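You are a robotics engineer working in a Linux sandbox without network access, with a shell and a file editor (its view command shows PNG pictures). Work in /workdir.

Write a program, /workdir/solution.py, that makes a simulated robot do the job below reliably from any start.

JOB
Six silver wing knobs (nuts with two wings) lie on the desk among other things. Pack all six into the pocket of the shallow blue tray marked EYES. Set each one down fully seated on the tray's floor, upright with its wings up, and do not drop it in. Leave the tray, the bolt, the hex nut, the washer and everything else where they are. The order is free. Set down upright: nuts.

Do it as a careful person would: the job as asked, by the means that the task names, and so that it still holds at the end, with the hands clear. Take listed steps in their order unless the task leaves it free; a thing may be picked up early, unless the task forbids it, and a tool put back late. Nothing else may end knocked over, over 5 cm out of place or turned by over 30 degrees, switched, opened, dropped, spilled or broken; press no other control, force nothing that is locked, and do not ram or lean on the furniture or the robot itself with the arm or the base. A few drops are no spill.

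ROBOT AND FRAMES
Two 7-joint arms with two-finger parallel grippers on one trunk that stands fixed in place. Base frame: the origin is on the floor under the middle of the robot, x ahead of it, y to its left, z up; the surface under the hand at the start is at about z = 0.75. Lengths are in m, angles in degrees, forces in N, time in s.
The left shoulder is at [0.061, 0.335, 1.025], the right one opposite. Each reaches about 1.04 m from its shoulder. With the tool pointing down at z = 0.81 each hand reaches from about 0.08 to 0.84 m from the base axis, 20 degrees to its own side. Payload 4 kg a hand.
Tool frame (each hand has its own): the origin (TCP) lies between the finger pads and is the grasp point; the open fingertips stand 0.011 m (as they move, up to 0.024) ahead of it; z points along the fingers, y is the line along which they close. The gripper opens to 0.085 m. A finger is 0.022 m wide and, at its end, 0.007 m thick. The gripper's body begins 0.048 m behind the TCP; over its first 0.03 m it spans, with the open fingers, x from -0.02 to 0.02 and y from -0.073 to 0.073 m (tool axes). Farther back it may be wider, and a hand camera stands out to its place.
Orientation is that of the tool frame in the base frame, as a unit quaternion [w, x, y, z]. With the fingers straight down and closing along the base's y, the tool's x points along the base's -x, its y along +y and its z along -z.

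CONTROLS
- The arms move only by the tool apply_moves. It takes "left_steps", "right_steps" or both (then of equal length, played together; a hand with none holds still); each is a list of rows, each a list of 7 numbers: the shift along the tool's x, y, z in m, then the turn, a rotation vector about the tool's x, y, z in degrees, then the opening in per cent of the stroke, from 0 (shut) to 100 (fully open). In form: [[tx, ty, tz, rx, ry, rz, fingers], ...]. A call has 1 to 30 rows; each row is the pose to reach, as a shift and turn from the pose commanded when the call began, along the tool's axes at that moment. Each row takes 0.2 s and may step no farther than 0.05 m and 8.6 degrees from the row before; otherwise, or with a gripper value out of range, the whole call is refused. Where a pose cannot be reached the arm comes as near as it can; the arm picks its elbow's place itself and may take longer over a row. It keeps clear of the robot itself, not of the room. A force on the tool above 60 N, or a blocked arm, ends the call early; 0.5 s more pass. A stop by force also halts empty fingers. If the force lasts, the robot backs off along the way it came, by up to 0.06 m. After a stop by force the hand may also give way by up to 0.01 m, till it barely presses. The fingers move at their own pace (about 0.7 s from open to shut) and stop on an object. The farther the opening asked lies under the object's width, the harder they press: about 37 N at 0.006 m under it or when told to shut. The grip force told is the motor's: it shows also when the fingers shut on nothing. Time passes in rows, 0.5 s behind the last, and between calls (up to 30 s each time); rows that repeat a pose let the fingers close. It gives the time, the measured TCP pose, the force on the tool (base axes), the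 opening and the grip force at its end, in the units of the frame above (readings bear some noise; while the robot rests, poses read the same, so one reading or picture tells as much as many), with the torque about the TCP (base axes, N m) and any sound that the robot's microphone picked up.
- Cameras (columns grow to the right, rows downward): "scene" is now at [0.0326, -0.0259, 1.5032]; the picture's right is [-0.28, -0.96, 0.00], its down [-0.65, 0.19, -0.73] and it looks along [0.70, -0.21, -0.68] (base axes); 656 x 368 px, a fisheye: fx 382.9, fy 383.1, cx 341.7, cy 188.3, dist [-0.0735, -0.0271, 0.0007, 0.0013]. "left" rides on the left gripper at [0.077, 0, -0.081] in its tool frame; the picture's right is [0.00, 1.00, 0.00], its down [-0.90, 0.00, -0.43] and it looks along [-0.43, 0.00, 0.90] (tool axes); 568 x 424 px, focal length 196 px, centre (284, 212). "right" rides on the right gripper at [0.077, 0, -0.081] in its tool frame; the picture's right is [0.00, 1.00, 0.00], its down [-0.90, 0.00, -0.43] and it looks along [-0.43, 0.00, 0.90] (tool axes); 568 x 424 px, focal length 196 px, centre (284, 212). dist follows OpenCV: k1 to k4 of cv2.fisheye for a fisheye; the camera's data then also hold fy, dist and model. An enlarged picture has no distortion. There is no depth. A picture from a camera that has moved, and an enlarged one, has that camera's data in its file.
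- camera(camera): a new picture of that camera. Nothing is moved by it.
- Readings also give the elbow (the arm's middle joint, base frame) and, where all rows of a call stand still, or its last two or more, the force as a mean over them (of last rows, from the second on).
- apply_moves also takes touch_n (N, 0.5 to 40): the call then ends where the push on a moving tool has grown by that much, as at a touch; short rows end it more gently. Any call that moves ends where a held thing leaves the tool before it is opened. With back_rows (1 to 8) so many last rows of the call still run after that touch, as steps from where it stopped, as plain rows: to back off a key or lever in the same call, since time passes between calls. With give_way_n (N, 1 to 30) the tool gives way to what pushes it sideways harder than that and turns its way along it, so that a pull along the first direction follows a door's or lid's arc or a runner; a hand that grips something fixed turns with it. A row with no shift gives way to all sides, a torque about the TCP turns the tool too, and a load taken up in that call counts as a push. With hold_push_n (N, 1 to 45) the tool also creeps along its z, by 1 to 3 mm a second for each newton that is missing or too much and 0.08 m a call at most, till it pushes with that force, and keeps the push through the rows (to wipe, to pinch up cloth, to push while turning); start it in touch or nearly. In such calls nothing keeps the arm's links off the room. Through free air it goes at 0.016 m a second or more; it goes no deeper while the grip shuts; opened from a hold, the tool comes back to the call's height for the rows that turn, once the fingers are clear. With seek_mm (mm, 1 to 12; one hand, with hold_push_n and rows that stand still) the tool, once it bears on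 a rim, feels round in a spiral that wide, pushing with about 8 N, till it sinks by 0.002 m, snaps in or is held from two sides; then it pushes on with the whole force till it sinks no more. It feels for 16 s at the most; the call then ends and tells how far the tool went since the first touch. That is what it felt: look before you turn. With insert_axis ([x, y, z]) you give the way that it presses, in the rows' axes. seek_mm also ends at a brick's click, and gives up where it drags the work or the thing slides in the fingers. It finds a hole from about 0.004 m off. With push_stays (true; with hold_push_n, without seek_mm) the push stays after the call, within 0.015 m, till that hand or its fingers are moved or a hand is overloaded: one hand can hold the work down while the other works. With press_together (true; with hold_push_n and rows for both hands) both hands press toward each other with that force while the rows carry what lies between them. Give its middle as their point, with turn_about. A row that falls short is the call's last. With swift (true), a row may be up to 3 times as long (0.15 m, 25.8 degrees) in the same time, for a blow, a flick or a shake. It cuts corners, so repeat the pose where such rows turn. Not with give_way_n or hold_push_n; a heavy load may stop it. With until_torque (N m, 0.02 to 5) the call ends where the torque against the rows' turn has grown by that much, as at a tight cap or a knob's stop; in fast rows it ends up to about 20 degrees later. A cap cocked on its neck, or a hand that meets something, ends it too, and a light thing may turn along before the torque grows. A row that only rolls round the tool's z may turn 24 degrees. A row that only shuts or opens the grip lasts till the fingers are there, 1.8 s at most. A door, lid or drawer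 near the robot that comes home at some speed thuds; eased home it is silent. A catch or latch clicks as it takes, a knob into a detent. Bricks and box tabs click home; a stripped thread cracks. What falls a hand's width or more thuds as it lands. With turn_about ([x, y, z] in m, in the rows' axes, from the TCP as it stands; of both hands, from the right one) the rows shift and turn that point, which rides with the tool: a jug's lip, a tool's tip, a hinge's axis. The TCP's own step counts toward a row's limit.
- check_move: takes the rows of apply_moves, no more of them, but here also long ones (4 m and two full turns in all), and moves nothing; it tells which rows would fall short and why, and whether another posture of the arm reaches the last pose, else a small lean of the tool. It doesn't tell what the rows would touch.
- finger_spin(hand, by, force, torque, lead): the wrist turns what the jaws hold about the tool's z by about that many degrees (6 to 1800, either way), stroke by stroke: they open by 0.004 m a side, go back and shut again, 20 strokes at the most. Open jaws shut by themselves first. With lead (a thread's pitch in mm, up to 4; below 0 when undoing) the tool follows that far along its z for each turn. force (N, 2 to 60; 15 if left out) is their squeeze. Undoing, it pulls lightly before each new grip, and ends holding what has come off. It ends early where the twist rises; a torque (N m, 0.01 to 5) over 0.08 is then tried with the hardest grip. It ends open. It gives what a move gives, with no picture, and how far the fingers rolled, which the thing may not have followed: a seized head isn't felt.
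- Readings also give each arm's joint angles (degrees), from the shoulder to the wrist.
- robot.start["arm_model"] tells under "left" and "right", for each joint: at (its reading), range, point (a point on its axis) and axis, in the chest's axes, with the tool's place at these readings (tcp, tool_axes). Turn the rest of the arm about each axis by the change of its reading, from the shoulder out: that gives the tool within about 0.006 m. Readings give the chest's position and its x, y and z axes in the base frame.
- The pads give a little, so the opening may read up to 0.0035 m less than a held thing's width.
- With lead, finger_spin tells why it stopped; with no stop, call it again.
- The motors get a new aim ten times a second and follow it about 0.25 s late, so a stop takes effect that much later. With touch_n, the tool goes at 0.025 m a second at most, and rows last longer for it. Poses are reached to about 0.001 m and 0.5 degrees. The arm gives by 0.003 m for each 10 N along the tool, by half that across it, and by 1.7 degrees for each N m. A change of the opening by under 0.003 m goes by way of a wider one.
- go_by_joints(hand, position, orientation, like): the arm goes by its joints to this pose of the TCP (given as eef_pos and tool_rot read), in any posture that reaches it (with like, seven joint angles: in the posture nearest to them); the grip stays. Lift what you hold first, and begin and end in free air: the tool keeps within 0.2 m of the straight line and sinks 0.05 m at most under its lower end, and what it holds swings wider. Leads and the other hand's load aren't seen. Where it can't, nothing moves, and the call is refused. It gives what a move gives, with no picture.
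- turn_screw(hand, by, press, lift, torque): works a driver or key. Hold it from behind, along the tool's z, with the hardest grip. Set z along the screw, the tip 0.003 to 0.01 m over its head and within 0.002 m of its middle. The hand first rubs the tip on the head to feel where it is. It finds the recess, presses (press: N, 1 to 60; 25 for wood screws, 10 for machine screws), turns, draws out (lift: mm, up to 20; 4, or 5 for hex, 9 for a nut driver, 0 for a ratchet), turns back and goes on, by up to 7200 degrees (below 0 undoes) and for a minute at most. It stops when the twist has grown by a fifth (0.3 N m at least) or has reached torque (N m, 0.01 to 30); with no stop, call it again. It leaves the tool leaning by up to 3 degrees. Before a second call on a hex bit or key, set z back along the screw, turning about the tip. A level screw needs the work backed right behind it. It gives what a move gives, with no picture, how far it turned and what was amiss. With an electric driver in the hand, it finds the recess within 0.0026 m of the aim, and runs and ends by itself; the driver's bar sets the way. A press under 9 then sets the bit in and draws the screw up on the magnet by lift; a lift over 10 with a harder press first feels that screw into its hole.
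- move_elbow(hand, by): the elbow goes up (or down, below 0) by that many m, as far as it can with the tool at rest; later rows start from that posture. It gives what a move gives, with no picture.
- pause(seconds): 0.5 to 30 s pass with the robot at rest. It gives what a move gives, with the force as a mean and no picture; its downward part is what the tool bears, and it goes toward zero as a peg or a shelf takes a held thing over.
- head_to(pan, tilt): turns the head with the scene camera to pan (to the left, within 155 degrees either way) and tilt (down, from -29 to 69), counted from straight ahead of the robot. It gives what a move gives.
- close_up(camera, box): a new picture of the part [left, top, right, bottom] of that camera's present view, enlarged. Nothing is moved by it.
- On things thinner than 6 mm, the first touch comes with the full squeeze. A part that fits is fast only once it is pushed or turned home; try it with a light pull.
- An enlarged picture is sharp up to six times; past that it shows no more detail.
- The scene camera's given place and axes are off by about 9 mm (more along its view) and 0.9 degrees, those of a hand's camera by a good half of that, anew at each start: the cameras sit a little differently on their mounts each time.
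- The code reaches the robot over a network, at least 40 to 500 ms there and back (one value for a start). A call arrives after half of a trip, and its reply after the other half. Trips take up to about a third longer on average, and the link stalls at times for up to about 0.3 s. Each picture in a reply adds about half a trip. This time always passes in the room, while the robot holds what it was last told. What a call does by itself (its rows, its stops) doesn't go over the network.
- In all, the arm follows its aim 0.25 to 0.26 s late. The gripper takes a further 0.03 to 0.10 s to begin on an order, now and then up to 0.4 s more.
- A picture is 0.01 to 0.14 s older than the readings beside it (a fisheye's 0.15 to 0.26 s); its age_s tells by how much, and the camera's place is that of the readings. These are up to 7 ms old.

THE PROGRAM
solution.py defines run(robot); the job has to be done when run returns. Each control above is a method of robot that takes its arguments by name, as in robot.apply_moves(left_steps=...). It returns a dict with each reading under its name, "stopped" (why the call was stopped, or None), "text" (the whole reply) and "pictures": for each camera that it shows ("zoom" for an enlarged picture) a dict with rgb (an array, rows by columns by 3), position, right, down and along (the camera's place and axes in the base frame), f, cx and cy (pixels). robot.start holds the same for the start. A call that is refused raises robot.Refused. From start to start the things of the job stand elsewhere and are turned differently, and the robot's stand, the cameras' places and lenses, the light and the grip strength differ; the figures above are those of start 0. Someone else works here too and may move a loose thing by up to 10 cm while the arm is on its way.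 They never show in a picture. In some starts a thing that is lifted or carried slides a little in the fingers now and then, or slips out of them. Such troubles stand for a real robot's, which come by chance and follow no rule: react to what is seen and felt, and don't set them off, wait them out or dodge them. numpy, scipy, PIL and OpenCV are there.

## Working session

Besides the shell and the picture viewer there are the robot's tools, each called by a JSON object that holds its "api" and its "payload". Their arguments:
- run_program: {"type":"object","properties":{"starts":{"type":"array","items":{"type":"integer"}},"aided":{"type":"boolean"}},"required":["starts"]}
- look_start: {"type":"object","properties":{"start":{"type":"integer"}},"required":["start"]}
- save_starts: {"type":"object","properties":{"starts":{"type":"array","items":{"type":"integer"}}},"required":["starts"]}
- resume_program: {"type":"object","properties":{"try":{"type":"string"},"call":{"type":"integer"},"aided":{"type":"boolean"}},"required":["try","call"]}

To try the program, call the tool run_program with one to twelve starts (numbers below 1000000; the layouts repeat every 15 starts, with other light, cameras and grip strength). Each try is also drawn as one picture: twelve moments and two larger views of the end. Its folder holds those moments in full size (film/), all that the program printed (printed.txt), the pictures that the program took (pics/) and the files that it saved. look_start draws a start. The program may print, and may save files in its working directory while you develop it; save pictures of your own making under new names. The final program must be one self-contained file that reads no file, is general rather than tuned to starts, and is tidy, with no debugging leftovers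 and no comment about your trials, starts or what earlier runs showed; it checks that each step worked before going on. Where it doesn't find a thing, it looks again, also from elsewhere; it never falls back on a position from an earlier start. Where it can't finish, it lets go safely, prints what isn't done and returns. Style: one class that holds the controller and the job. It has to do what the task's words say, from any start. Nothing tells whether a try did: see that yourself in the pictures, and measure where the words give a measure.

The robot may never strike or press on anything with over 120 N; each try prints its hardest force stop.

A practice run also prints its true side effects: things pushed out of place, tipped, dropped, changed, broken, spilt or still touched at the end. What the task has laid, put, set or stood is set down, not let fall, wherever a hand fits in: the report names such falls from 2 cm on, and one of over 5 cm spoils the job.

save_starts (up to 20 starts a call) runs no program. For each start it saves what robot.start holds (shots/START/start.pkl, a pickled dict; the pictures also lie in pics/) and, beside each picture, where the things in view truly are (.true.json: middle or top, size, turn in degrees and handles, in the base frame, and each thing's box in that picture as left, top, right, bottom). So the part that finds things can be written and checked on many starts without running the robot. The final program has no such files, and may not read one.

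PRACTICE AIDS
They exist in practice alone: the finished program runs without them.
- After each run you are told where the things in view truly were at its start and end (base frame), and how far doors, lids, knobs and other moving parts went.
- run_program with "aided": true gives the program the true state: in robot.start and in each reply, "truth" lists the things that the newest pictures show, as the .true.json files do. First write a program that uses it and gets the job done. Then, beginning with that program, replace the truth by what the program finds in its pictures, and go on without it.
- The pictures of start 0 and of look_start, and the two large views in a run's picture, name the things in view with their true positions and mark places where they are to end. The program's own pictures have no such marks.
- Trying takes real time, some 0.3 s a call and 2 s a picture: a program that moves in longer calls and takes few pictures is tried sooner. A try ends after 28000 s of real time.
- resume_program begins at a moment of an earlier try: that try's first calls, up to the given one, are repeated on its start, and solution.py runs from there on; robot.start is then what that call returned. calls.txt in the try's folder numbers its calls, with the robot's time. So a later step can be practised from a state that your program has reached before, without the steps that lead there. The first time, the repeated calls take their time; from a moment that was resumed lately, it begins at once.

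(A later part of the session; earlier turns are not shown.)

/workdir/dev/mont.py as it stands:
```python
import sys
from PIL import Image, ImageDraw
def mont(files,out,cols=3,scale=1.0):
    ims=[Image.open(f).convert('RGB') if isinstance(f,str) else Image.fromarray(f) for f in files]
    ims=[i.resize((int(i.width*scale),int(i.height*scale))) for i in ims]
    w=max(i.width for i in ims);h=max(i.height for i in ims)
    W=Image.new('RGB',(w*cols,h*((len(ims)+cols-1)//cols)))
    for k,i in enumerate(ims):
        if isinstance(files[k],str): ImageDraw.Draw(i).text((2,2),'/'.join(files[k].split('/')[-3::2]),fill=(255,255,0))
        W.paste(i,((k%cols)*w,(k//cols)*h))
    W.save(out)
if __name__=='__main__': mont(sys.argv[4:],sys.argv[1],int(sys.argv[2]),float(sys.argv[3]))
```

```bash
cd /workdir/runs/010_start46; grep -n -E "TROUBLE|TRUTH|plan|spots|fit|set down" dbg.txt | cut -c1-260 | tail -90
```

```text
411:      fit [0.373 0.143] upright ('upright', [0.3703, 0.141], 119, 0.64) None
412:  plan [0.3703 0.141  0.7596] 119 upright right hub [  0.37    0.141   0.775 298.964   0.   ] skew 0 open 0.028 -> [  0.571  -0.146   0.779 225.613   0.   ] toll 0.0 pick 0.00 place 0.49
419:        TRUTH ('wing nut', 0.371, 0.141, 0.76, 119, 0)
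421:        TRUTH ('wing nut', 0.371, 0.141, 0.801, 119, 1)
422:  plan [0.3703 0.141  0.7596] 119 upright right hub [  0.37    0.141   0.775 298.964   0.   ] skew 0 open 0.028 -> [  0.571  -0.146   0.779 225.613   0.   ] toll 0.0 pick 0.00 place 0.49
425:        TRUTH ('wing nut', 0.571, -0.147, 0.803, 46, 1)
428:      spots [(0.442, -0.074, 10.2), (0.486, 0.026, 8.7), (0.678, -0.176, 16.0), (0.748, -0.204, 10.4)]
429:  plan [0.3703 0.141  0.7596] 119 upright right hub [  0.571  -0.146   0.779 225.613   0.   ] skew 0 open 0.028 -> [  0.571  -0.146   0.779 225.674   0.   ] toll 0.0 pick 0.00 place 0.17
432:        TRUTH ('wing nut', 0.57, -0.146, 0.801, 46, 1)
434:        TRUTH ('wing nut', 0.57, -0.146, 0.789, 46, 0)
436:        TRUTH ('wing nut', 0.57, -0.145, 0.769, 46, 1)
438:        TRUTH ('wing nut', 0.57, -0.146, 0.764, 46, 0)
439:  set down 0.0004 True
446:      spots [(0.442, -0.078, 11.7), (0.478, -0.108, 5.3), (0.484, 0.036, 9.6), (0.506, -0.138, 7.3), (0.512, -0.306, 11.6), (0.544, -0.12, 5.6), (0.558, -0.186, 5.6), (0.57, -0.146, 6.0), (0.678, -0.174, 18.1), (0.752, -0.216, 7.2)]
448:      fit [ 0.571 -0.145] upright ('upright', [0.5711, -0.1462], 46, 0.8) None
453:      spots [(0.442, -0.074, 11.4), (0.486, 0.062, 15.1), (0.562, -0.054, 17.2), (0.864, -0.058, 20.4)]
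455:      fit [0.486 0.062] on its hub ('upright', [0.4787, 0.0671], 109, 0.19) ('on its hub', [0.4863, 0.0685], 305, 0.3)
457:      fit [ 0.562 -0.054] on its hub ('upright', [0.5717, -0.0454], 77, 0.05) ('on its hub', [0.5499, -0.0408], 275, 0.28)
459:      fit [ 0.442 -0.074] upright ('upright', [0.4414, -0.0728], 173, 0.3) ('on its hub', [0.4395, -0.0651], 36, 0.27)
464:      spots [(0.482, 0.034, 11.4), (0.484, 0.066, 15.2), (0.5, -0.054, 9.2), (0.512, -0.3, 11.9), (0.518, -0.096, 5.5), (0.562, -0.026, 6.8), (0.572, -0.15, 5.8), (0.576, -0.09, 5.7), (0.584, -0.06, 8.5), (0.6, -0.12, 5.7), (0.614, -0.084, 11.8), (0.676, -
466:      fit [0.484 0.066] on its tips ('upright', [0.4808, 0.0543], 108, 0.08) ('on its tips', [0.48, 0.0698], 307, 0.28)
468:      fit [0.482 0.034] on its hub ('upright', [0.4816, 0.0428], 107, 0.11) ('on its hub', [0.4797, 0.0299], 249, 0.17)
470:      fit [ 0.562 -0.026] on its hub ('upright', [0.5488, -0.031], 3, 0.12) ('on its hub', [0.5518, -0.0367], 339, 0.18)
472:      fit [ 0.584 -0.06 ] on its hub ('upright', [0.5762, -0.055], 147, 0.07) ('on its hub', [0.5823, -0.0715], 270, 0.34)
474:      fit [ 0.5   -0.054] on its hub ('upright', [0.5001, -0.0593], 46, -0.04) ('on its hub', [0.5169, -0.0581], 39, 0.05)
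476:      fit [ 0.614 -0.084] on its tips ('upright', [0.6057, -0.0827], 133, 0.06) ('on its tips', [0.6048, -0.0763], 143, 0.09)
481:      spots [(0.34, 0.008, 12.4), (0.44, -0.072, 11.8), (0.472, -0.096, 6.1), (0.478, 0.066, 12.6), (0.48, 0.05, 12.5), (0.486, -0.068, 8.0), (0.506, -0.046, 8.6), (0.51, -0.298, 12.1), (0.544, -0.126, 4.9), (0.614, -0.088, 4.7), (0.674, 0.01, 17.3)]
483:      fit [0.48 0.05] upright ('upright', [0.4826, 0.0443], 69, 0.22) ('on its hub', [0.4771, 0.0605], 85, 0.15)
485:      fit [0.478 0.066] on its hub ('upright', [0.4823, 0.0531], 71, 0.2) ('on its hub', [0.4769, 0.0615], 73, 0.29)
487:      fit [0.34  0.008] upright ('upright', [0.3475, 0.0163], 8, 0.2) ('on its hub', [0.3429, 0.0085], 220, 0.17)
489:      fit [ 0.44  -0.072] on its tips ('upright', [0.4408, -0.0722], 60, 0.22) ('on its tips', [0.4394, -0.0822], 348, 0.24)
491:      fit [ 0.506 -0.046] on its tips ('upright', [0.5141, -0.0375], 48, -0.01) ('on its tips', [0.5123, -0.0355], 250, 0.05)
493:      fit [ 0.486 -0.068] on its hub ('upright', [0.4853, -0.0892], 67, 0.16) ('on its hub', [0.4892, -0.0883], 90, 0.19)
495:      fit [ 0.472 -0.096] on its hub ('upright', [0.4854, -0.0895], 66, 0.17) ('on its hub', [0.4774, -0.1124], 88, 0.23)
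497:      fit [ 0.614 -0.088] upright ('upright', [0.608, -0.0982], 152, 0.22) ('on its hub', [0.6147, -0.1058], 339, 0.2)
502:      spots [(0.356, -0.026, 10.4), (0.486, 0.044, 16.0), (0.486, 0.06, 16.1), (0.576, -0.05, 5.1), (0.604, -0.076, 5.0), (0.622, 0.18, 6.5), (0.676, -0.168, 17.6)]
504:      fit [ 0.576 -0.05 ] on its hub ('upright', [0.5738, -0.0502], 145, 0.03) ('on its hub', [0.5805, -0.0619], 295, 0.24)
506:      fit [ 0.604 -0.076] on its hub ('upright', [0.5957, -0.0734], 127, 0.05) ('on its hub', [0.6054, -0.0873], 295, 0.17)
508:      fit [0.486 0.044] upright ('upright', [0.4838, 0.0307], 51, 0.16) ('on its hub', [0.4803, 0.0278], 218, 0.11)
510:      fit [ 0.676 -0.168] on its hub ('upright', [0.6747, -0.1522], 58, 0.26) ('on its hub', [0.6758, -0.154], 71, 0.28)
512:      fit [0.486 0.06 ] on its tips ('upright', [0.4804, 0.0511], 73, 0.1) ('on its tips', [0.4802, 0.0714], 304, 0.37)
514:      fit [ 0.356 -0.026] on its hub ('upright', [0.3624, -0.0233], 122, 0.21) ('on its hub', [0.3351, -0.0281], 154, 0.27)
518:      spots [(0.358, -0.568, 8.4)]
520:      fit [ 0.358 -0.568] on its hub ('upright', [0.3611, -0.5598], 38, 0.15) ('on its hub', [0.3439, -0.5735], 228, 0.19)
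525:      spots [(0.48, 0.058, 15.9), (0.496, -0.122, 9.2), (0.508, -0.312, 11.3), (0.514, -0.144, 10.4), (0.52, -0.088, 6.2), (0.562, -0.188, 9.2), (0.572, -0.142, 5.8), (0.606, -0.11, 6.1), (0.678, -0.182, 18.7), (0.754, -0.122, 15.4)]
527:      fit [ 0.508 -0.312] upright ('upright', [0.5098, -0.3102], 110, 0.26) ('on its hub', [0.5061, -0.3215], 168, 0.22)
529:      fit [ 0.562 -0.188] on its hub ('upright', [0.5718, -0.1781], 181, 0.25) ('on its hub', [0.5662, -0.1823], 176, 0.26)
531:      fit [ 0.514 -0.144] on its tips ('upright', [0.5127, -0.1418], 129, -0.01) ('on its tips', [0.5191, -0.1527], 301, 0.04)
533:      fit [ 0.678 -0.182] on its hub ('upright', [0.6771, -0.1913], 136, 0.3) ('on its hub', [0.678, -0.1911], 138, 0.32)
535:      fit [ 0.496 -0.122] on its hub ('upright', [0.4927, -0.0992], 139, 0.07) ('on its hub', [0.4921, -0.1061], 144, 0.08)
540:      spots [(0.334, 0.086, 7.1), (0.44, -0.076, 11.4), (0.474, -0.09, 6.2), (0.476, 0.06, 13.4), (0.512, -0.046, 6.1), (0.624, 0.172, 9.8), (0.648, 0.068, 4.6), (0.65, 0.02, 7.1)]
542:      fit [0.334 0.086] upright ('upright', [0.3283, 0.0858], 150, 0.27) ('on its tips', [0.3358, 0.0771], 33, 0.18)
544:      fit [0.476 0.06 ] on its hub ('upright', [0.4812, 0.0494], 90, 0.11) ('on its hub', [0.4775, 0.0698], 64, 0.27)
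546:      fit [ 0.44  -0.076] on its hub ('upright', [0.4417, -0.0758], 110, 0.14) ('on its hub', [0.4359, -0.0865], 160, 0.19)
548:      fit [ 0.512 -0.046] on its hub ('upright', [0.5225, -0.0495], 48, -0.04) ('on its hub', [0.5239, -0.0538], 33, 0.03)
550:      fit [ 0.474 -0.09 ] on its hub ('upright', [0.4853, -0.0896], 81, 0.16) ('on its hub', [0.4861, -0.0924], 82, 0.27)
555:      spots [(0.44, -0.078, 12.1), (0.48, 0.062, 14.6), (0.494, -0.12, 9.0), (0.508, -0.308, 11.9), (0.516, -0.142, 9.0), (0.538, -0.164, 8.6), (0.558, -0.184, 9.4), (0.678, -0.18, 21.0)]
557:      fit [ 0.558 -0.184] on its hub ('upright', [0.569, -0.1789], 156, 0.08) ('on its hub', [0.5756, -0.1792], 165, 0.34)
559:      fit [ 0.538 -0.164] on its hub ('upright', [0.5515, -0.1604], 138, -0.06) ('on its hub', [0.5523, -0.1554], 160, 0.23)
561:      fit [ 0.516 -0.142] on its hub ('upright', [0.524, -0.1338], 134, -0.06) ('on its hub', [0.5303, -0.135], 159, 0.11)
563:      fit [ 0.678 -0.18 ] upright ('upright', [0.6778, -0.1936], 152, 0.23) ('on its hub', [0.6781, -0.1916], 128, 0.23)
565:      fit [ 0.494 -0.12 ] on its tips ('upright', [0.5067, -0.1166], 137, -0.03) ('on its tips', [0.5022, -0.1203], 315, 0.05)
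567:      fit [ 0.508 -0.308] upright ('upright', [0.5086, -0.3066], 173, 0.32) ('on its hub', [0.4967, -0.3119], 108, 0.25)
569:      fit [ 0.44  -0.078] upright ('upright', [0.4418, -0.0774], 54, 0.28) ('on its tips', [0.439, -0.069], 192, 0.25)
574:      spots [(0.338, -0.286, 14.8), (0.506, -0.312, 11.6), (0.524, -0.16, 12.6), (0.558, -0.186, 7.6), (0.582, -0.08, 5.6), (0.608, -0.11, 5.6), (0.674, -0.184, 19.3)]
576:      fit [ 0.506 -0.312] upright ('upright', [0.5071, -0.3104], 102, 0.32) ('on its hub', [0.5106, -0.321], 191, 0.26)
578:      fit [ 0.338 -0.286] upright ('upright', [0.3257, -0.2874], 97, 0.21) ('on its tips', [0.3394, -0.2826], 302, 0.18)
582:      spots [(0.51, -0.314, 12.1)]
584:      fit [ 0.51  -0.314] upright ('upright', [0.5089, -0.3141], 141, 0.29) ('on its hub', [0.5002, -0.3063], 64, 0.27)
589:      spots [(0.436, -0.074, 11.3), (0.478, 0.04, 13.4), (0.478, 0.064, 14.8), (0.486, -0.064, 9.4), (0.498, -0.05, 9.9), (0.504, -0.3, 12.1), (0.508, -0.36, 4.8), (0.522, -0.096, 5.1), (0.582, -0.088, 6.5), (0.608, -0.118, 6.1), (0.738, -0.112, 15.5), (0.
591:      fit [ 0.436 -0.074] on its hub ('upright', [0.4394, -0.073], -5, 0.26) ('on its hub', [0.4419, -0.0665], 317, 0.27)
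593:      fit [ 0.486 -0.064] on its hub ('upright', [0.4818, -0.0777], 48, 0.06) ('on its hub', [0.4842, -0.0804], 53, 0.13)
595:      fit [ 0.498 -0.05 ] on its tips ('upright', [0.5052, -0.0419], 41, -0.07) ('on its tips', [0.4942, -0.0624], 228, 0.04)
597:      fit [0.478 0.04 ] upright ('upright', [0.4722, 0.0385], 85, 0.11) ('on its hub', [0.484, 0.0538], 95, 0.09)
599:      fit [0.478 0.064] on its hub ('upright', [0.4728, 0.0529], 77, 0.01) ('on its hub', [0.4751, 0.0701], 45, 0.36)
604:      spots [(0.442, -0.074, 12.2), (0.484, 0.054, 14.7), (0.518, -0.096, 5.0), (0.578, -0.088, 6.1), (0.602, -0.118, 5.7), (0.674, -0.176, 19.3), (0.834, -0.354, 5.2), (0.898, -0.318, 12.7)]
606:      fit [ 0.442 -0.074] upright ('upright', [0.4413, -0.0729], 172, 0.3) ('on its hub', [0.4374, -0.0655], 49, 0.23)
608:      fit [0.484 0.054] upright ('upright', [0.4809, 0.0472], 77, 0.12) ('on its tips', [0.4849, 0.0593], 94, 0.1)
610:      fit [ 0.674 -0.176] on its hub ('upright', [0.6752, -0.1704], 42, 0.07) ('on its hub', [0.6731, -0.186], 119, 0.24)
615:      spots [(0.44, -0.078, 12.3), (0.474, -0.1, 6.5), (0.504, -0.31, 11.6), (0.508, -0.144, 11.8), (0.524, -0.084, 4.8), (0.54, -0.174, 10.3), (0.556, -0.186, 9.0), (0.58, -0.14, 4.6), (0.584, -0.08, 5.8), (0.608, -0.11, 5.8), (0.662, -0.19, 17.0), (0.662
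617:      fit [ 0.504 -0.31 ] upright ('upright', [0.5051, -0.3103], 87, 0.3) ('on its hub', [0.5088, -0.3208], 188, 0.25)
619:      fit [ 0.556 -0.186] upright ('upright', [0.5726, -0.1778], 8, 0.29) ('on its tips', [0.5724, -0.174], 170, 0.25)
621:      fit [ 0.54  -0.174] on its tips ('upright', [0.5526, -0.1777], 132, 0.08) ('on its tips', [0.552, -0.1821], 141, 0.11)
623:      fit [ 0.508 -0.144] on its tips ('upright', [0.5053, -0.1407], 132, -0.01) ('on its hub', [0.5103, -0.1344], 146, 0.01)
628:      spots [(0.494, -0.118, 7.3), (0.506, -0.308, 11.7), (0.51, -0.138, 7.4), (0.55, -0.178, 8.7), (0.608, -0.11, 5.7), (0.662, -0.172, 16.5), (0.706, -0.008, 11.5)]
630:      fit [ 0.506 -0.308] upright ('upright', [0.5066, -0.3069], 61, 0.29) ('on its hub', [0.5001, -0.318], 143, 0.27)
632:      fit [ 0.55  -0.178] on its tips ('upright', [0.5569, -0.1882], 3, 0.08) ('on its tips', [0.5586, -0.179], 156, 0.14)
634:      fit [ 0.51  -0.138] on its tips ('upright', [0.5038, -0.1349], 142, -0.07) ('on its tips', [0.5041, -0.1265], 313, 0.05)
636:      fit [ 0.662 -0.172] on its tips ('upright', [0.6597, -0.1851], 94, 0.15) ('on its hub', [0.665, -0.1617], 89, 0.15)
638:      fit [ 0.494 -0.118] on its hub ('upright', [0.4893, -0.1078], 146, 0.06) ('on its hub', [0.4877, -0.0975], 105, 0.27)
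```

```bash
cd /workdir/runs; for s in 53 55 56; do echo == $s; grep -n -B14 -A3 "TROUBLE" 010_start$s/dbg.txt | cut -c1-230; done
```

```text
== 53
213-      tray [  0.5817  -0.0544 103.6812] 0.52
214-      spots [(0.396, 0.096, 9.8), (0.474, 0.014, 9.6), (0.508, -0.018, 13.7), (0.518, -0.05, 11.4), (0.524, -0.072, 10.5), (0.528, 0.116, 12.6), (0.53, 0.084, 10.0), (0.534, -0.11, 10.8), (0.546, 0.018, 5.9), (0.548, 0.182, 10
215-#98 close_up {'camera': 'right', 'box': [231, 169, 341, 251]}
216-      fit [0.477 0.015] upright ('upright', [0.4758, 0.0121], 26, 0.52) None
217-  plan [0.4758 0.0121 0.7596] 26 upright NONE
218-  plan [0.4758 0.0121 0.7596] 26 upright right tips [  0.476   0.012   0.781 296.072   0.   ] skew 90 open 0.05 -> [  0.42    0.2     0.781 300.      0.   ] toll 1.2 pick 0.30 place 0.45
219-   travel right [  0.477   0.014   0.84  295.164  -0.29 ] [  0.476   0.012   0.821 296.072   0.   ] straight clear [0.024] [0.037 0.024] 0
220-#99 apply_moves right t=208.2 rows=2 p=[0.4757, 0.0121, 0.8222] w=0.0499 F=[-0.1, -0.4, -0.4] j=[ 15  53 -46  83  41  61  46] e=[ 0.38 -0.25  1.28] 
221-        TRUTH ('wing nut', 0.431, -0.03, 0.76, -159, 0)
222-#100 apply_moves right t=209.4 rows=3 p=[0.4757, 0.0111, 0.8093] w=0.0499 F=[0.1, 0.0, 0.0] j=[ 16  54 -45  84  42  60  46] e=[ 0.39 -0.25  1.27] 
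223-        TRUTH ('wing nut', 0.408, -0.052, 0.76, -165, 0)
224-#101 apply_moves right t=210.9 rows=4 p=[0.4763, 0.0127, 0.7904] w=0.0499 F=[-0.4, -0.7, -0.2] j=[ 16  56 -44  84  43  58  45] e=[ 0.39 -0.24  1.26] 
225-#102 apply_moves right t=212.6 rows=5 p=[0.4758, 0.0119, 0.7808] w=0.0499 F=[0.1, -1.1, 0.3] j=[ 16  56 -43  85  43  56  45] e=[ 0.4  -0.24  1.26] 
226-#103 apply_moves right t=213.6 rows=2 p=[0.4758, 0.0119, 0.7808] w=0.0004 F=[0.8, 0.3, 0.9] j=[ 16  56 -43  85  43  56  45] e=[ 0.4  -0.24  1.26] 
227:TROUBLE the fingers did not close on the nut as they should
228-#104 apply_moves right t=214.7 rows=2 p=[0.4757, 0.0128, 0.7807] w=0.0434 F=[-1.5, -0.4, 0.3] j=[ 16  56 -43  85  43  56  45] e=[ 0.39 -0.24  1.26] 
229-#105 apply_moves right t=216.7 rows=7 p=[0.4758, 0.0126, 0.8403] w=0.0434 F=[-0.1, -0.7, -0.2] j=[ 15  52 -46  83  39  62  48] e=[ 0.37 -0.25  1.29] 
230-   travel right [  0.476   0.013   0.84  296.147   0.279] [  0.448   0.019   0.906 345.      0.   ] straight clear [0.035] [0.035 0.087] 0
== 55
184-#87 camera {'camera': 'right'}
185-      tray [  0.7783   0.0123 115.0722] 0.79
186-      spots [(0.64, -0.112, 11.4), (0.64, 0.022, 11.2), (0.652, -0.042, 10.2), (0.706, 0.02, 10.3), (0.72, -0.012, 10.4), (0.734, -0.036, 8.3), (0.734, -0.034, 8.3), (0.74, -0.048, 8.4)]
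187-#88 close_up {'camera': 'right', 'box': [223, 195, 335, 280]}
188-      fit [ 0.639 -0.11 ] upright ('upright', [0.6433, -0.1115], 109, 0.52) None
189-  plan [ 0.6433 -0.1115  0.7596] 109 upright right hub [  0.644  -0.114   0.778 289.14   17.   ] skew 0 open 0.028 -> [  0.769  -0.031   0.782 205.163  17.   ] toll 0.0 pick 0.12 place 0.48
190-   travel right [  0.639  -0.112   0.838 283.924  17.012] [  0.644  -0.114   0.818 289.14   17.   ] straight clear [0.01] [0.019 0.01 ] 0
191-#89 apply_moves right t=181.2 rows=3 p=[0.6449, -0.1153, 0.8167] w=0.0276 F=[-0.7, -0.1, -0.4] j=[ -7  65 -50  60  29  68  78] e=[ 0.44 -0.38  1.2 ] 
192-        TRUTH ('wing nut', 0.681, -0.073, 0.76, 106, 0)
193-#90 apply_moves right t=182.4 rows=3 p=[0.6448, -0.1146, 0.8042] w=0.0276 F=[0.2, 0.6, -0.7] j=[ -7  66 -49  60  29  67  78] e=[ 0.44 -0.38  1.2 ] 
194-        TRUTH ('wing nut', 0.705, -0.048, 0.76, 111, 0)
195-#91 apply_moves right t=183.8 rows=4 p=[0.6439, -0.1145, 0.7879] w=0.0276 F=[0.1, 0.2, 0.0] j=[ -7  67 -48  62  30  65  78] e=[ 0.44 -0.38  1.19] 
196-#92 apply_moves right t=185.6 rows=6 p=[0.6448, -0.1141, 0.7779] w=0.0276 F=[-0.4, -0.2, -0.1] j=[ -7  68 -48  62  30  64  79] e=[ 0.45 -0.39  1.19] 
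197-#93 apply_moves right t=187.0 rows=2 p=[0.6448, -0.1141, 0.7778] w=0.0000 F=[0.2, 0.4, 0.4] j=[ -7  68 -48  62  30  64  79] e=[ 0.45 -0.39  1.19] 
198:TROUBLE the fingers did not close on the nut as they should
199-#94 apply_moves right t=188.2 rows=2 p=[0.6448, -0.1141, 0.7778] w=0.0206 F=[0.6, 0.2, 0.1] j=[ -7  68 -48  62  30  64  79] e=[ 0.45 -0.39  1.19] 
200-#95 apply_moves right t=190.2 rows=7 p=[0.6449, -0.1134, 0.8406] w=0.0206 F=[-0.3, -0.3, -0.2] j=[ -7  64 -50  59  28  70  79] e=[ 0.43 -0.38  1.22] 
201-   travel right [  0.645  -0.113   0.841 289.181  17.074] [  0.617  -0.107   0.906 345.      0.   ] straight clear [0.012] [0.01  0.123] 0
== 56
99-      spots [(0.394, -0.234, 19.5), (0.508, -0.406, 10.9), (0.528, 0.06, 17.2), (0.556, -0.308, 11.7), (0.592, -0.274, 11.4), (0.594, -0.178, 15.6), (0.6, 0.166, 15.1), (0.652, 0.008, 9.8), (0.724, -0.17, 19.6)]
100-#52 close_up {'camera': 'right', 'box': [239, 109, 312, 163]}
101-      fit [ 0.592 -0.274] upright ('upright', [0.5943, -0.2734], 55, 0.61) None
102-  plan [ 0.5079 -0.4057  0.7596] 83 upright NONE
103-  plan [ 0.5079 -0.4057  0.7596] 83 upright right tips [  0.502  -0.403   0.779 335.843 -24.   ] skew 73 open 0.05 -> [  0.436  -0.196   0.779 313.    -24.   ] toll 1.2 pick 0.93 place 0.49
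104-   travel right [  0.508  -0.226   0.966 150.116  12.01 ] [  0.502  -0.403   0.839 335.843 -24.   ] [[0.49, -0.26, 0.94, 210.63, 3.39], [0.48, -0.35, 0.86, 285.98, -15.2]] clear [0.017] [0.065 0.017] 1
105-#53 apply_moves right t=142.8 rows=15 p=[0.4871, -0.3062, 0.9059] w=0.0502 F=[-0.7, 0.0, 0.1] j=[ -2  27 -12  99  11  57  51] e=[ 0.25 -0.34  1.4 ] 
106-#54 apply_moves right t=146.4 rows=14 p=[0.5028, -0.403, 0.8402] w=0.0502 F=[0.4, -0.2, -0.9] j=[ -8  26  -6 127  71  12  91] e=[ 0.25 -0.36  1.4 ] 
107-        TRUTH ('wing nut', 0.517, -0.338, 0.76, 83, 0)
108-#55 camera {'camera': 'right'}
109-        TRUTH ('wing nut', 0.52, -0.313, 0.76, 87, 0)
110-      spots [(0.52, -0.316, 10.9), (0.554, -0.312, 12.7), (0.598, -0.274, 9.0), (0.622, -0.184, 8.7)]
111-#56 close_up {'camera': 'right', 'box': [209, 133, 336, 228]}
112-      fit [ 0.508 -0.406] on its hub ('upright', [0.5272, -0.4043], 85, 0.01) ('on its hub', [0.5361, -0.4016], 200, 0.02)
113:TROUBLE a nut is no longer where it was seen
114-#57 apply_moves right t=151.3 rows=7 p=[0.5029, -0.4031, 0.8404] w=0.0502 F=[-0.3, 0.1, 0.3] j=[ -8  26  -6 127  71  12  91] e=[ 0.25 -0.36  1.4 ] 
115-   travel right [  0.503  -0.403   0.84  335.889 -24.454] [  0.471  -0.544   0.882 255.     24.   ] [[0.45, -0.45, 0.89, 301.54, -3.71], [0.45, -0.52, 0.86, 268.91, 19.42]] clear [0.017] [0.017 0.033] 1
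116-#58 apply_moves right t=156.1 rows=15 p=[0.4704, -0.5454, 0.88] w=0.0502 F=[0.4, -0.8, -0.3] j=[-60  42 -30  89  -4  61 112] e=[ 0.19 -0.58  1.34] 
--
181-      tray [ 0.6059 -0.1574 74.7317] 0.14
182-      spots [(0.558, -0.306, 12.3), (0.596, -0.274, 12.0), (0.622, -0.178, 8.3), (0.716, -0.166, 12.9)]
183-#88 close_up {'camera': 'right', 'box': [215, 154, 334, 244]}
184-      fit [ 0.595 -0.273] upright ('upright', [0.5949, -0.274], 61, 0.52) None
185-  plan [ 0.5949 -0.274   0.7596] 61 upright NONE
186-  plan [ 0.5949 -0.274   0.7596] 61 upright right hub [  0.597  -0.267   0.777 258.096 -38.   ] skew 17 open 0.028 -> [  0.592  -0.128   0.781 259.677 -38.   ] toll 0.0 pick 1.53 place 0.86
187-   travel right [  0.593  -0.27    0.839 308.694 -10.207] [  0.597  -0.267   0.837 258.096 -38.   ] straight clear [0.003] [0.014 0.003] 0
188-#89 apply_moves right t=236.3 rows=9 p=[0.5965, -0.2664, 0.8372] w=0.0280 F=[-0.7, 0.5, 0.3] j=[ 14  61 -23  62  47  91  36] e=[ 0.42 -0.25  1.23] 
189-#90 camera {'camera': 'right'}
190-      spots [(0.562, -0.304, 12.3), (0.596, -0.272, 10.3)]
191-#91 close_up {'camera': 'right', 'box': [203, 115, 342, 219]}
192-      fit [ 0.595 -0.274] upright ('upright', [0.5946, -0.2745], 56, 0.59) None
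193-  plan [ 0.5946 -0.2745  0.7596] 56 upright NONE
194-  plan [ 0.5946 -0.2745  0.7596] 56 upright NONE
195:TROUBLE no grip and place suit a nut
196-#92 apply_moves right t=244.3 rows=7 p=[0.5968, -0.2675, 0.8396] w=0.0280 F=[0.1, -0.4, -0.4] j=[ 13  61 -23  62  47  91  36] e=[ 0.42 -0.25  1.23] 
197-   travel right [  0.597  -0.268   0.84  258.043 -37.91 ] [  0.536  -0.259   0.897 345.    -12.   ] straight clear [0.003] [0.002 0.06 ] 0
198-#93 apply_moves right t=248.0 rows=14 p=[0.5357, -0.2582, 0.8976] w=0.0280 F=[-0.6, 1.0, 0.0] j=[-25  39 -58 103  51  55 110] e=[ 0.29 -0.45  1.35] 
```

```bash
cd /workdir/runs/010_start46; grep -n -E "TROUBLE|TRUTH.*0.76,|travel|spots" dbg.txt | cut -c1-200 | sed -n '1,200p' | awk 'NR>20' | grep -v "spots" | tail -60
```

```text
132:   travel right [  0.576  -0.087   0.817 225.645   0.   ] [  0.575  -0.086   0.817 225.753   0.   ] straight clear [0.017] [0.017 0.017] 0
144:   travel right [  0.574  -0.086   0.84  225.539   0.   ] [  0.521  -0.14    0.889 225.      0.   ] straight clear [0.019] [0.019 0.087] 0
153:   travel right [  0.522  -0.14    0.889 225.028   0.212] [  0.461  -0.336   0.842 348.403 -10.   ] straight clear [0.015] [0.088 0.015] 0
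162:   travel right [  0.463  -0.335   0.842 348.361 -10.149] [  0.477  -0.341   0.818 354.876 -24.   ] straight clear [0.016] [0.016 0.017] 0
172:   travel right [  0.476  -0.341   0.821 354.878 -23.783] [  0.521  -0.091   0.82  225.523 -24.   ] [[0.47, -0.26, 0.82, 316.23, -26.19], [0.48, -0.21, 0.82, 268.7, -27.76]] clear [0.01] [0.02  0.
181:   travel right [  0.521  -0.09    0.82  225.573 -23.65 ] [  0.521  -0.091   0.82  225.523 -24.   ] straight clear [0.019] [0.019 0.019] 0
194:   travel right [  0.521  -0.091   0.843 225.141 -24.17 ] [  0.463  -0.148   0.889 225.      0.   ] straight clear [0.022] [0.022 0.099] 0
202:   travel right [  0.462  -0.148   0.888 225.284  -0.106] [  0.382  -0.074   0.835 300.965   0.   ] straight clear [0.047] [0.099 0.049] 0
210:   travel right [  0.383  -0.073   0.836 300.667  -0.142] [  0.379  -0.076   0.815 302.208   0.   ] straight clear [0.036] [0.048 0.038] 0
216:        TRUTH ('wing nut', 0.379, -0.076, 0.76, -58, 1)
220:   travel right [  0.379  -0.074   0.817 302.258  -0.055] [  0.544  -0.12    0.817 225.523   0.   ] [[0.46, -0.14, 0.82, 259.17, -0.53], [0.48, -0.13, 0.82, 246.37, -0.67]] clear [0.011] [0.042 0.
227:   travel right [  0.545  -0.119   0.817 225.645   0.122] [  0.543  -0.12    0.817 225.585   0.   ] straight clear [0.017] [0.018 0.017] 0
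239:   travel right [  0.544  -0.122   0.839 225.539   0.017] [  0.489  -0.175   0.889 225.      0.   ] straight clear [0.035] [0.035 0.085] 0
247:   travel right [  0.489  -0.175   0.888 225.029   0.175] [  0.411   0.039   0.835 191.732   0.   ] straight clear [0.051] [0.086 0.066] 0
255:   travel right [  0.411   0.041   0.836 191.365  -0.251] [  0.408   0.037   0.815 192.978   0.   ] straight clear [0.03] [0.05 0.03] 0
261:        TRUTH ('wing nut', 0.409, 0.036, 0.76, 12, 0)
265:   travel right [  0.409   0.036   0.817 192.743  -0.063] [  0.601  -0.115   0.817 225.585   0.   ] [[0.45, -0.02, 0.82, 204.04, -0.76], [0.51, -0.07, 0.82, 214.61, -0.84]] clear [0.012] [0.034 0.
272:   travel right [  0.602  -0.114   0.816 225.795   0.016] [  0.601  -0.115   0.817 225.585   0.   ] straight clear [0.015] [0.015 0.017] 0
285:   travel right [  0.6    -0.115   0.838 225.689   0.061] [  0.546  -0.17    0.889 225.      0.   ] straight clear [0.029] [0.029 0.051] 0
293:   travel right [  0.546  -0.17    0.888 225.284  -0.044] [  0.6     0.12    0.838 369.043 -17.   ] [[0.54, -0.04, 0.89, 295.75, -10.7], [0.54, -0.0, 0.87, 311.46, -10.06]] clear [0.012] [0.05  0.
302:   travel right [  0.599   0.121   0.839 368.844 -16.861] [  0.597   0.118   0.818 368.416 -17.   ] straight clear [0.014] [0.015 0.016] 0
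304:        TRUTH ('wing nut', 0.63, 0.175, 0.76, -8, 0)
306:        TRUTH ('wing nut', 0.632, 0.179, 0.76, -9, 0)
310:TROUBLE the fingers did not close on the nut as they should
313:   travel right [  0.598   0.119   0.84  368.26  -17.084] [  0.546   0.149   0.897 330.    -12.   ] straight clear [0.014] [0.014 0.053] 0
334:   travel right [  0.546   0.148   0.896 330.056 -11.999] [  0.532   0.08    0.929 210.      0.   ] [[0.54, 0.13, 0.91, 290.04, -8.0], [0.54, 0.1, 0.92, 250.02, -4.0]] clear [0.023] [0.053 0.032] 
353:   travel right [  0.532   0.079   0.928 209.907  -0.052] [  0.4     0.052   0.906 300.      0.   ] straight clear [0.032] [0.03  0.115] 0
362:   travel right [  0.4     0.052   0.907 300.155  -0.511] [  0.526  -0.077   0.906 345.      0.   ] straight clear [0.105] [0.115 0.106] 0
381:   travel right [  0.528  -0.077   0.905 344.938   0.386] [  0.389  -0.405   0.906 330.      0.   ] straight clear [0.031] [0.104 0.051] 0
388:   travel right [  0.387  -0.402   0.906 330.204  -0.443] [  0.502  -0.277   0.897 330.    -12.   ] [[0.43, -0.36, 0.9, 330.14, -4.3], [0.46, -0.32, 0.9, 330.07, -8.15]] clear [0.023] [0.055 0.051
406:   travel right [  0.503  -0.278   0.896 329.765 -11.873] [  0.373   0.143   0.835 299.051   0.   ] straight clear [0.05] [0.048 0.105] 0
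413:   travel right [  0.372   0.143   0.837 298.976   0.197] [  0.37    0.141   0.815 298.964   0.   ] straight clear [0.099] [0.107 0.099] 0
419:        TRUTH ('wing nut', 0.371, 0.141, 0.76, 119, 0)
423:   travel right [  0.37    0.142   0.818 299.075   0.511] [  0.571  -0.146   0.817 225.613   0.   ] [[0.44, 0.03, 0.82, 270.04, 2.22], [0.5, -0.05, 0.82, 235.79, 1.16]] clear [0.013] [0.104 0.017]
430:   travel right [  0.572  -0.146   0.82  225.645   0.122] [  0.571  -0.146   0.817 225.674   0.   ] straight clear [0.017] [0.019 0.017] 0
442:   travel right [  0.57   -0.146   0.84  225.645  -0.256] [  0.516  -0.2     0.889 225.      0.   ] straight clear [0.035] [0.035 0.05 ] 0
449:   travel right [  0.516  -0.199   0.889 225.284   0.15 ] [  0.598  -0.025   0.882 270.     24.   ] straight clear [0.044] [0.05  0.045] 0
460:   travel right [  0.601  -0.025   0.881 269.954  24.003] [  0.532   0.08    0.929 210.      0.   ] straight clear [0.032] [0.044 0.032] 0
477:   travel right [  0.532   0.079   0.928 209.796   0.251] [  0.434   0.047   0.906 225.      0.   ] straight clear [0.033] [0.033 0.108] 0
498:   travel right [  0.433   0.046   0.906 224.773  -0.15 ] [  0.579  -0.07    0.906 210.      0.   ] straight clear [0.036] [0.109 0.048] 0
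515:   travel right [  0.58   -0.068   0.906 210.269   0.03 ] [  0.343  -0.543   0.882 240.     24.   ] [[0.47, -0.26, 0.91, 226.81, 8.45], [0.41, -0.36, 0.9, 234.18, 12.89]] clear [0.024] [0.043 0.11
521:   travel right [  0.343  -0.544   0.883 240.056  23.876] [  0.456  -0.251   0.909 150.     12.   ] [[0.39, -0.43, 0.89, 208.29, 18.87], [0.42, -0.33, 0.9, 178.71, 14.47]] clear [0.023] [0.088 0.0
536:   travel right [  0.456  -0.252   0.91  149.794  12.034] [  0.396   0.029   0.906 120.      0.   ] straight clear [0.061] [0.059 0.123] 0
551:   travel right [  0.393   0.029   0.906 120.155  -0.114] [  0.441  -0.167   0.882 165.     24.   ] straight clear [0.088] [0.124 0.104] 0
570:   travel right [  0.443  -0.169   0.881 164.97   23.977] [  0.377  -0.293   0.882 120.     24.   ] straight clear [0.097] [0.103 0.097] 0
579:   travel right [  0.377  -0.293   0.884 119.717  23.956] [  0.417  -0.482   0.882 225.     24.   ] [[0.39, -0.34, 0.9, 108.2, 25.9], [0.41, -0.39, 0.89, 126.26, 18.66]] clear [0.031] [0.088 0.035
585:   travel right [  0.418  -0.48    0.881 225.351  24.126] [  0.357  -0.048   0.906 300.      0.   ] straight clear [0.035] [0.035 0.127] 0
600:   travel right [  0.356  -0.048   0.907 299.899  -0.073] [  0.535  -0.059   0.906 255.      0.   ] straight clear [0.073] [0.127 0.073] 0
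611:   travel right [  0.537  -0.06    0.907 254.794   0.343] [  0.414  -0.365   0.906 330.      0.   ] straight clear [0.025] [0.069 0.032] 0
624:   travel right [  0.413  -0.364   0.908 330.093  -0.14 ] [  0.49   -0.283   0.897 330.    -12.   ] straight clear [0.028] [0.034 0.052] 0
639:   travel right [  0.491  -0.282   0.895 329.89  -11.957] [  0.38  -0.5    0.96 270.     0.  ] [[0.44, -0.34, 0.91, 316.62, -5.66], [0.41, -0.41, 0.93, 304.2, 0.56]] clear [0.023] [0.051 0.061] 1
```

View /workdir/runs/010_start46/film.png

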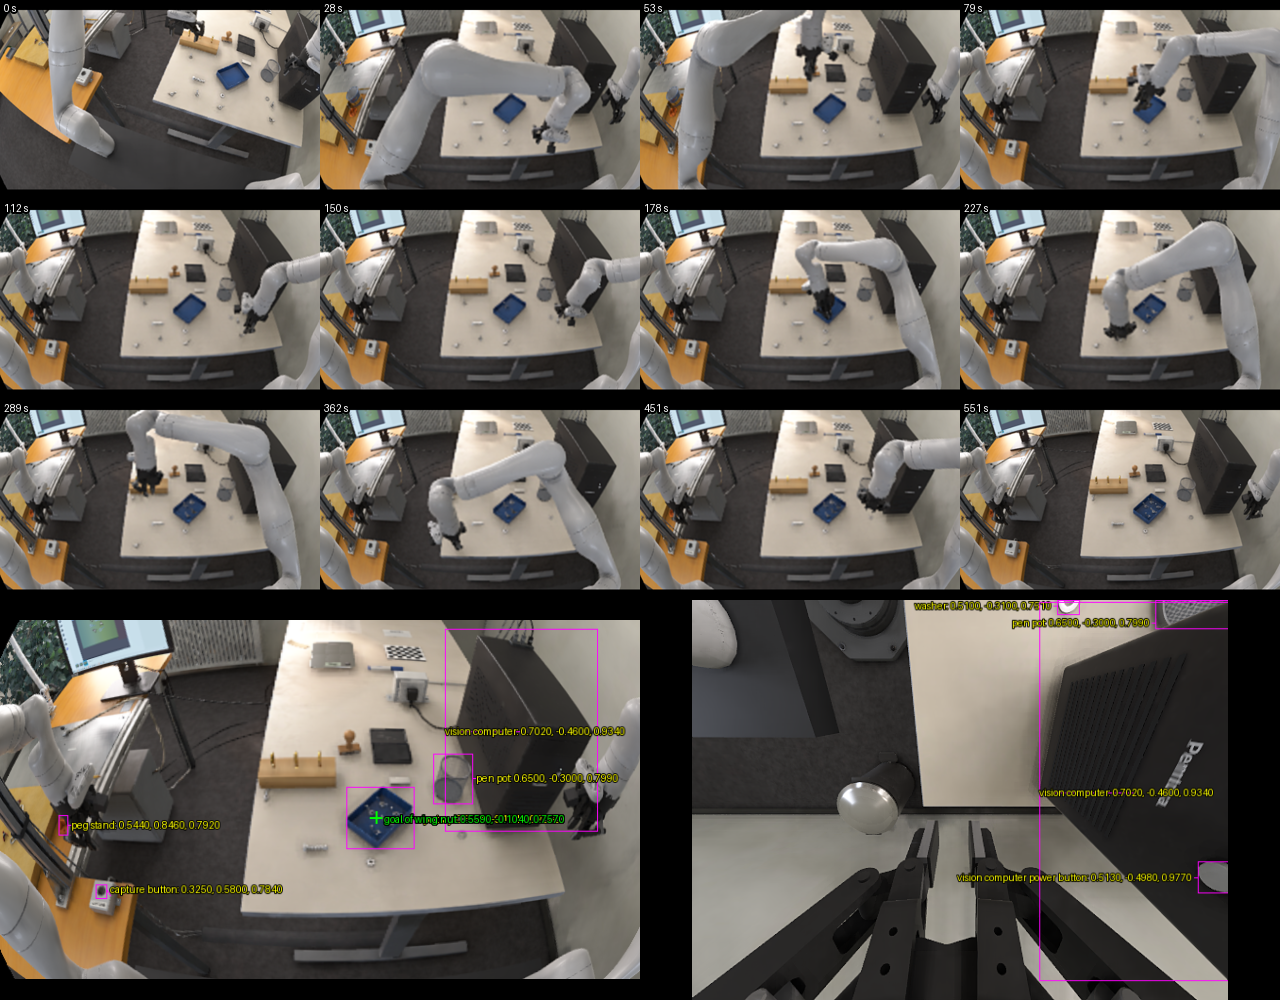

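```bash
cd /workdir/runs/010_start46; sed -n 310,352p dbg.txt | cut -c1-330; cat /workdir/dev/pics.py; cat /workdir/dev/off.py; cat /workdir/dev/remap.py
```

```text
TROUBLE the fingers did not close on the nut as they should
#145 apply_moves right t=266.1 rows=2 p=[0.5982, 0.1187, 0.7785] w=0.0206 F=[-1.2, 0.4, 0.1] j=[ 24  70 -54  62  71  65 109] e=[ 0.42 -0.18  1.17] 
#146 apply_moves right t=268.1 rows=7 p=[0.5982, 0.119, 0.8403] w=0.0206 F=[0.1, 0.1, -0.8] j=[ 23  66 -57  60  68  70 112] e=[ 0.41 -0.19  1.2 ] 
   travel right [  0.598   0.119   0.84  368.26  -17.084] [  0.546   0.149   0.897 330.    -12.   ] straight clear [0.014] [0.014 0.053] 0
#147 apply_moves right t=270.1 rows=7 p=[0.5457, 0.1483, 0.8959] w=0.0206 F=[-0.6, 0.1, -0.6] j=[ 36  65 -52  40  57  89  83] e=[ 0.37 -0.11  1.2 ] 
#148 camera {'camera': 'right'}
      tray [  0.5606  -0.105  136.1602] 0.68
      spots [(0.44, -0.068, 12.0), (0.478, 0.062, 13.6), (0.48, -0.068, 8.5), (0.5, -0.046, 9.8), (0.508, -0.296, 11.8), (0.52, -0.026, 9.4), (0.558, -0.026, 5.4), (0.578, -0.092, 5.4), (0.596, -0.07, 10.9), (0.612, -0.084, 11.2), (0.664, -0.132, 11.3)]
#149 close_up {'camera': 'right', 'box': [125, 112, 226, 188]}
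      fit [0.478 0.062] upright ('upright', [0.4745, 0.0729], 88, 0.19) ('on its hub', [0.475, 0.0555], 265, 0.08)
#150 close_up {'camera': 'right', 'box': [139, 201, 215, 257]}
      fit [ 0.558 -0.026] on its hub ('upright', [0.5421, -0.0303], 182, 0.18) ('on its hub', [0.5439, -0.0338], 320, 0.18)
#151 close_up {'camera': 'right', 'box': [113, 180, 195, 241]}
      fit [ 0.52  -0.026] on its hub ('upright', [0.5327, -0.0205], 21, 0.03) ('on its hub', [0.5279, -0.025], 20, 0.09)
#152 close_up {'camera': 'right', 'box': [142, 229, 210, 280]}
      fit [ 0.596 -0.07 ] on its hub ('upright', [0.5948, -0.0924], 168, 0.21) ('on its hub', [0.5875, -0.0781], 352, 0.29)
#153 close_up {'camera': 'right', 'box': [89, 175, 172, 237]}
      fit [ 0.5   -0.046] upright ('upright', [0.4956, -0.0688], 15, 0.06) ('on its tips', [0.4989, -0.0546], 29, 0.0)
#154 close_up {'camera': 'right', 'box': [145, 239, 210, 287]}
      fit [ 0.612 -0.084] on its hub ('upright', [0.6121, -0.0753], 131, 0.05) ('on its hub', [0.6053, -0.097], 337, 0.24)
#155 close_up {'camera': 'right', 'box': [63, 170, 147, 234]}
      fit [ 0.48  -0.068] on its tips ('upright', [0.4845, -0.09], 73, 0.14) ('on its tips', [0.486, -0.0883], 95, 0.18)
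#156 close_up {'camera': 'right', 'box': [25, 143, 117, 212]}
      fit [ 0.44  -0.068] upright ('upright', [0.4404, -0.0723], 117, 0.32) ('on its hub', [0.4386, -0.0658], 83, 0.23)
   travel right [  0.546   0.148   0.896 330.056 -11.999] [  0.532   0.08    0.929 210.      0.   ] [[0.54, 0.13, 0.91, 290.04, -8.0], [0.54, 0.1, 0.92, 250.02, -4.0]] clear [0.023] [0.053 0.032] 1
#157 apply_moves right t=289.3 rows=19 p=[0.5319, 0.0793, 0.9284] w=0.0206 F=[-0.1, 0.5, 0.1] j=[ 24  56 -46  52  37  84 -29] e=[ 0.37 -0.19  1.27] 
#158 camera {'camera': 'right'}
      tray [  0.5596  -0.1034 135.4339] 0.71
      spots [(0.372, 0.14, 11.4), (0.482, 0.038, 11.3), (0.482, 0.066, 15.1), (0.494, -0.06, 9.2), (0.512, -0.3, 12.2), (0.518, -0.096, 5.0), (0.518, -0.036, 8.9), (0.542, -0.126, 5.1), (0.56, -0.024, 6.1), (0.582, -0.058, 8.9), (0.608, -0.082, 10.3), (0.676, -0.172, 17.7), (0.676, -0.158, 17.4)]
#159 close_up {'camera': 'right', 'box': [234, 185, 308, 241]}
      fit [0.482 0.066] on its tips ('upright', [0.4806, 0.0623], 106, 0.21) ('on its tips', [0.4803, 0.0704], 305, 0.27)
#160 close_up {'camera': 'right', 'box': [251, 195, 324, 249]}
      fit [0.482 0.038] upright ('upright', [0.4841, 0.0434], 96, 0.14) ('on its hub', [0.4796, 0.0312], 250, 0.1)
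#161 close_up {'camera': 'right', 'box': [316, 170, 393, 227]}
      fit [ 0.56  -0.024] on its hub ('upright', [0.5505, -0.0322], 3, 0.11) ('on its hub', [0.5433, -0.0344], 368, 0.24)
#162 close_up {'camera': 'right', 'box': [307, 198, 379, 252]}
      fit [ 0.518 -0.036] on its hub ('upright', [0.5239, -0.0361], 43, -0.04) ('on its hub', [0.5329, -0.0407], 20, 0.12)
#163 close_up {'camera': 'right', 'box': [346, 169, 424, 227]}
      fit [ 0.582 -0.058] on its hub ('upright', [0.5763, -0.0547], 144, 0.1) ('on its hub', [0.5841, -0.0739], 266, 0.35)
#164 close_up {'camera': 'right', 'box': [372, 161, 452, 220]}
      fit [ 0.608 -0.082] on its hub ('upright', [0.6037, -0.0851], 114, 0.12) ('on its hub', [0.6034, -0.093], 268, 0.16)
#165 close_up {'camera': 'right', 'box': [312, 218, 380, 269]}
      fit [ 0.494 -0.06 ] on its hub ('upright', [0.4871, -0.08], 52, -0.06) ('on its hub', [0.4958, -0.0753], 68, 0.09)
import pickle,sys,cv2,numpy as np
sys.path.insert(0,'/workdir/dev')
from mont import mont
def load(run):
    L=pickle.load(open(f'/workdir/runs/{run}/log.pkl','rb'))
    L['by']={n:dict(meta,rgb=cv2.imdecode(png,1),kw=kw,last=last,truth=tr,name=name) for n,name,kw,meta,png,last,tr in L['pics']}
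    return L
if __name__=='__main__':
    L=load(sys.argv[1]); cols=int(sys.argv[2]); sc=float(sys.argv[3]); ims=[]
    for a in sys.argv[4:]:
        if a=='map':
            top=L['top']; im=cv2.applyColorMap(np.clip(top/0.15*255,0,255).astype(np.uint8),cv2.COLORMAP_JET)[...,::-1].copy(); im[~L['desk']]//=3
            ims.append(np.ascontiguousarray(im[::-1,::-1]))
        else:
            ns=[n for n in L['by'] if int(a.split('-')[0])<=n<=int(a.split('-')[-1])]
            for n in ns:
                im=L['by'][n]['rgb'].copy(); cv2.putText(im,str(n),(5,25),0,0.9,(255,0,0),2); ims.append(im)
    mont(ims,'/workdir/dev/m.png',cols,sc)
import sys,pickle,zlib,time,types
sys.path.insert(0,'/workdir/dev')
import numpy as np, builtins
np.set_printoptions(suppress=True,linewidth=200)
builtins.DBG=lambda *a: print(*a)
builtins.DBG_STATE=lambda *a: None
import core
from core import *
from pics import load
def job_from(L,k=None):
    st=pickle.load(open('/workdir/shots/0/start.pkl','rb'))
    job=NutPacker(types.SimpleNamespace(start=st))
    if k is None:
        job.top,job.desk,job.tray,job.nuts=L['top'],L['desk'],L['tray'],L['nuts']; job.working='right'
        for n in job.nuts: n.setdefault('staged',False)
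        return job
    v,r,nut,n=pickle.loads(zlib.decompress(L['states'][k])); vars(job).update(v); job.readings=r
    return job,nut,n
from off import *
import builtins,re,os
builtins.DBG=lambda *a:None
OFF={0:(0,0),1:(-.05,-.05),2:(.05,0),3:(-.05,0),4:(0,.05),5:(0,-.05),6:(0,-.05),7:(0,.05),8:(0,0),9:(0,.05),10:(.15,.05),11:(0,-.05),12:(.05,.05),13:(.05,.05),14:(.05,-.05)}
def remap(run,upto=None):
    """job with the map as it would be after the survey (or call upto)"""
    L=load(run); job0,_,n0=job_from(L,0); upto=upto or n0
    job=job_from(L,0)[0]; job.top=np.full(GRID,LEVELS[-1],np.float32); job.nuts=[]; job.target=None
    st=job.robot.start
    for n,p in L['by'].items():
        if n>upto: break
        if p['kw']['camera']=='scene':
            job.robot=types.SimpleNamespace(start=st,head_to=lambda **k: job.readings,close_up=lambda **k: dict(pictures=dict(zoom=p))); job.look_with_head()
        elif p['name']=='camera':
            h=p['kw']['camera']; job.robot=types.SimpleNamespace(start=st,camera=lambda **k: dict(pictures={h:p})); job.look(h)
    job.nuts=[n for n in job0.nuts if n['rest']=='upright']; job.erase_known()
    o=np.array(OFF[int(run.split('start')[1])%15])
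    return job,o
def true_top(o):
    X,Y=np.moveaxis(CORNER+CELL*np.stack(np.mgrid[:GRID[0],:GRID[1]],-1)-o,-1,0)
    return dict(tower=((X>=0.5645)&(X<0.9)&(Y<=-0.325)&(Y>-0.495))*0.368,pot=(np.hypot(X-0.7,Y+0.25)<0.04)*0.098,block=((abs(X-0.75)<0.035)&(abs(Y-0.15)<0.1))*0.045)
if __name__=='__main__':
    from t12 import crop
    from mont import mont
    ims=[];J={}
    for run in sys.argv[1:]:
        job,o=remap(run); full=remap(run,9999)[0]; out=[]
        for name,t in true_top(o).items():
            inside=room(t>0)
            out.append('%s %.0f/%.0f'%(name,*(1000*(inside*(j.top<t-0.012)).max() for j in (job,full))))
        print(run,*out)
        ims.append(crop(job,dict(centre=np.r_[o+(0.62,-0.29),0]),run))
        J[run]=({k:v for k,v in vars(job).items() if k not in('robot','field','views')},o)
    pickle.dump(J,open('maps.pkl','wb')); mont(ims,'m.png',5,1)
```

```bash
cd /workdir/dev; python pics.py 010_start46 2 1 148 158 map
```

```text
(no output)
```

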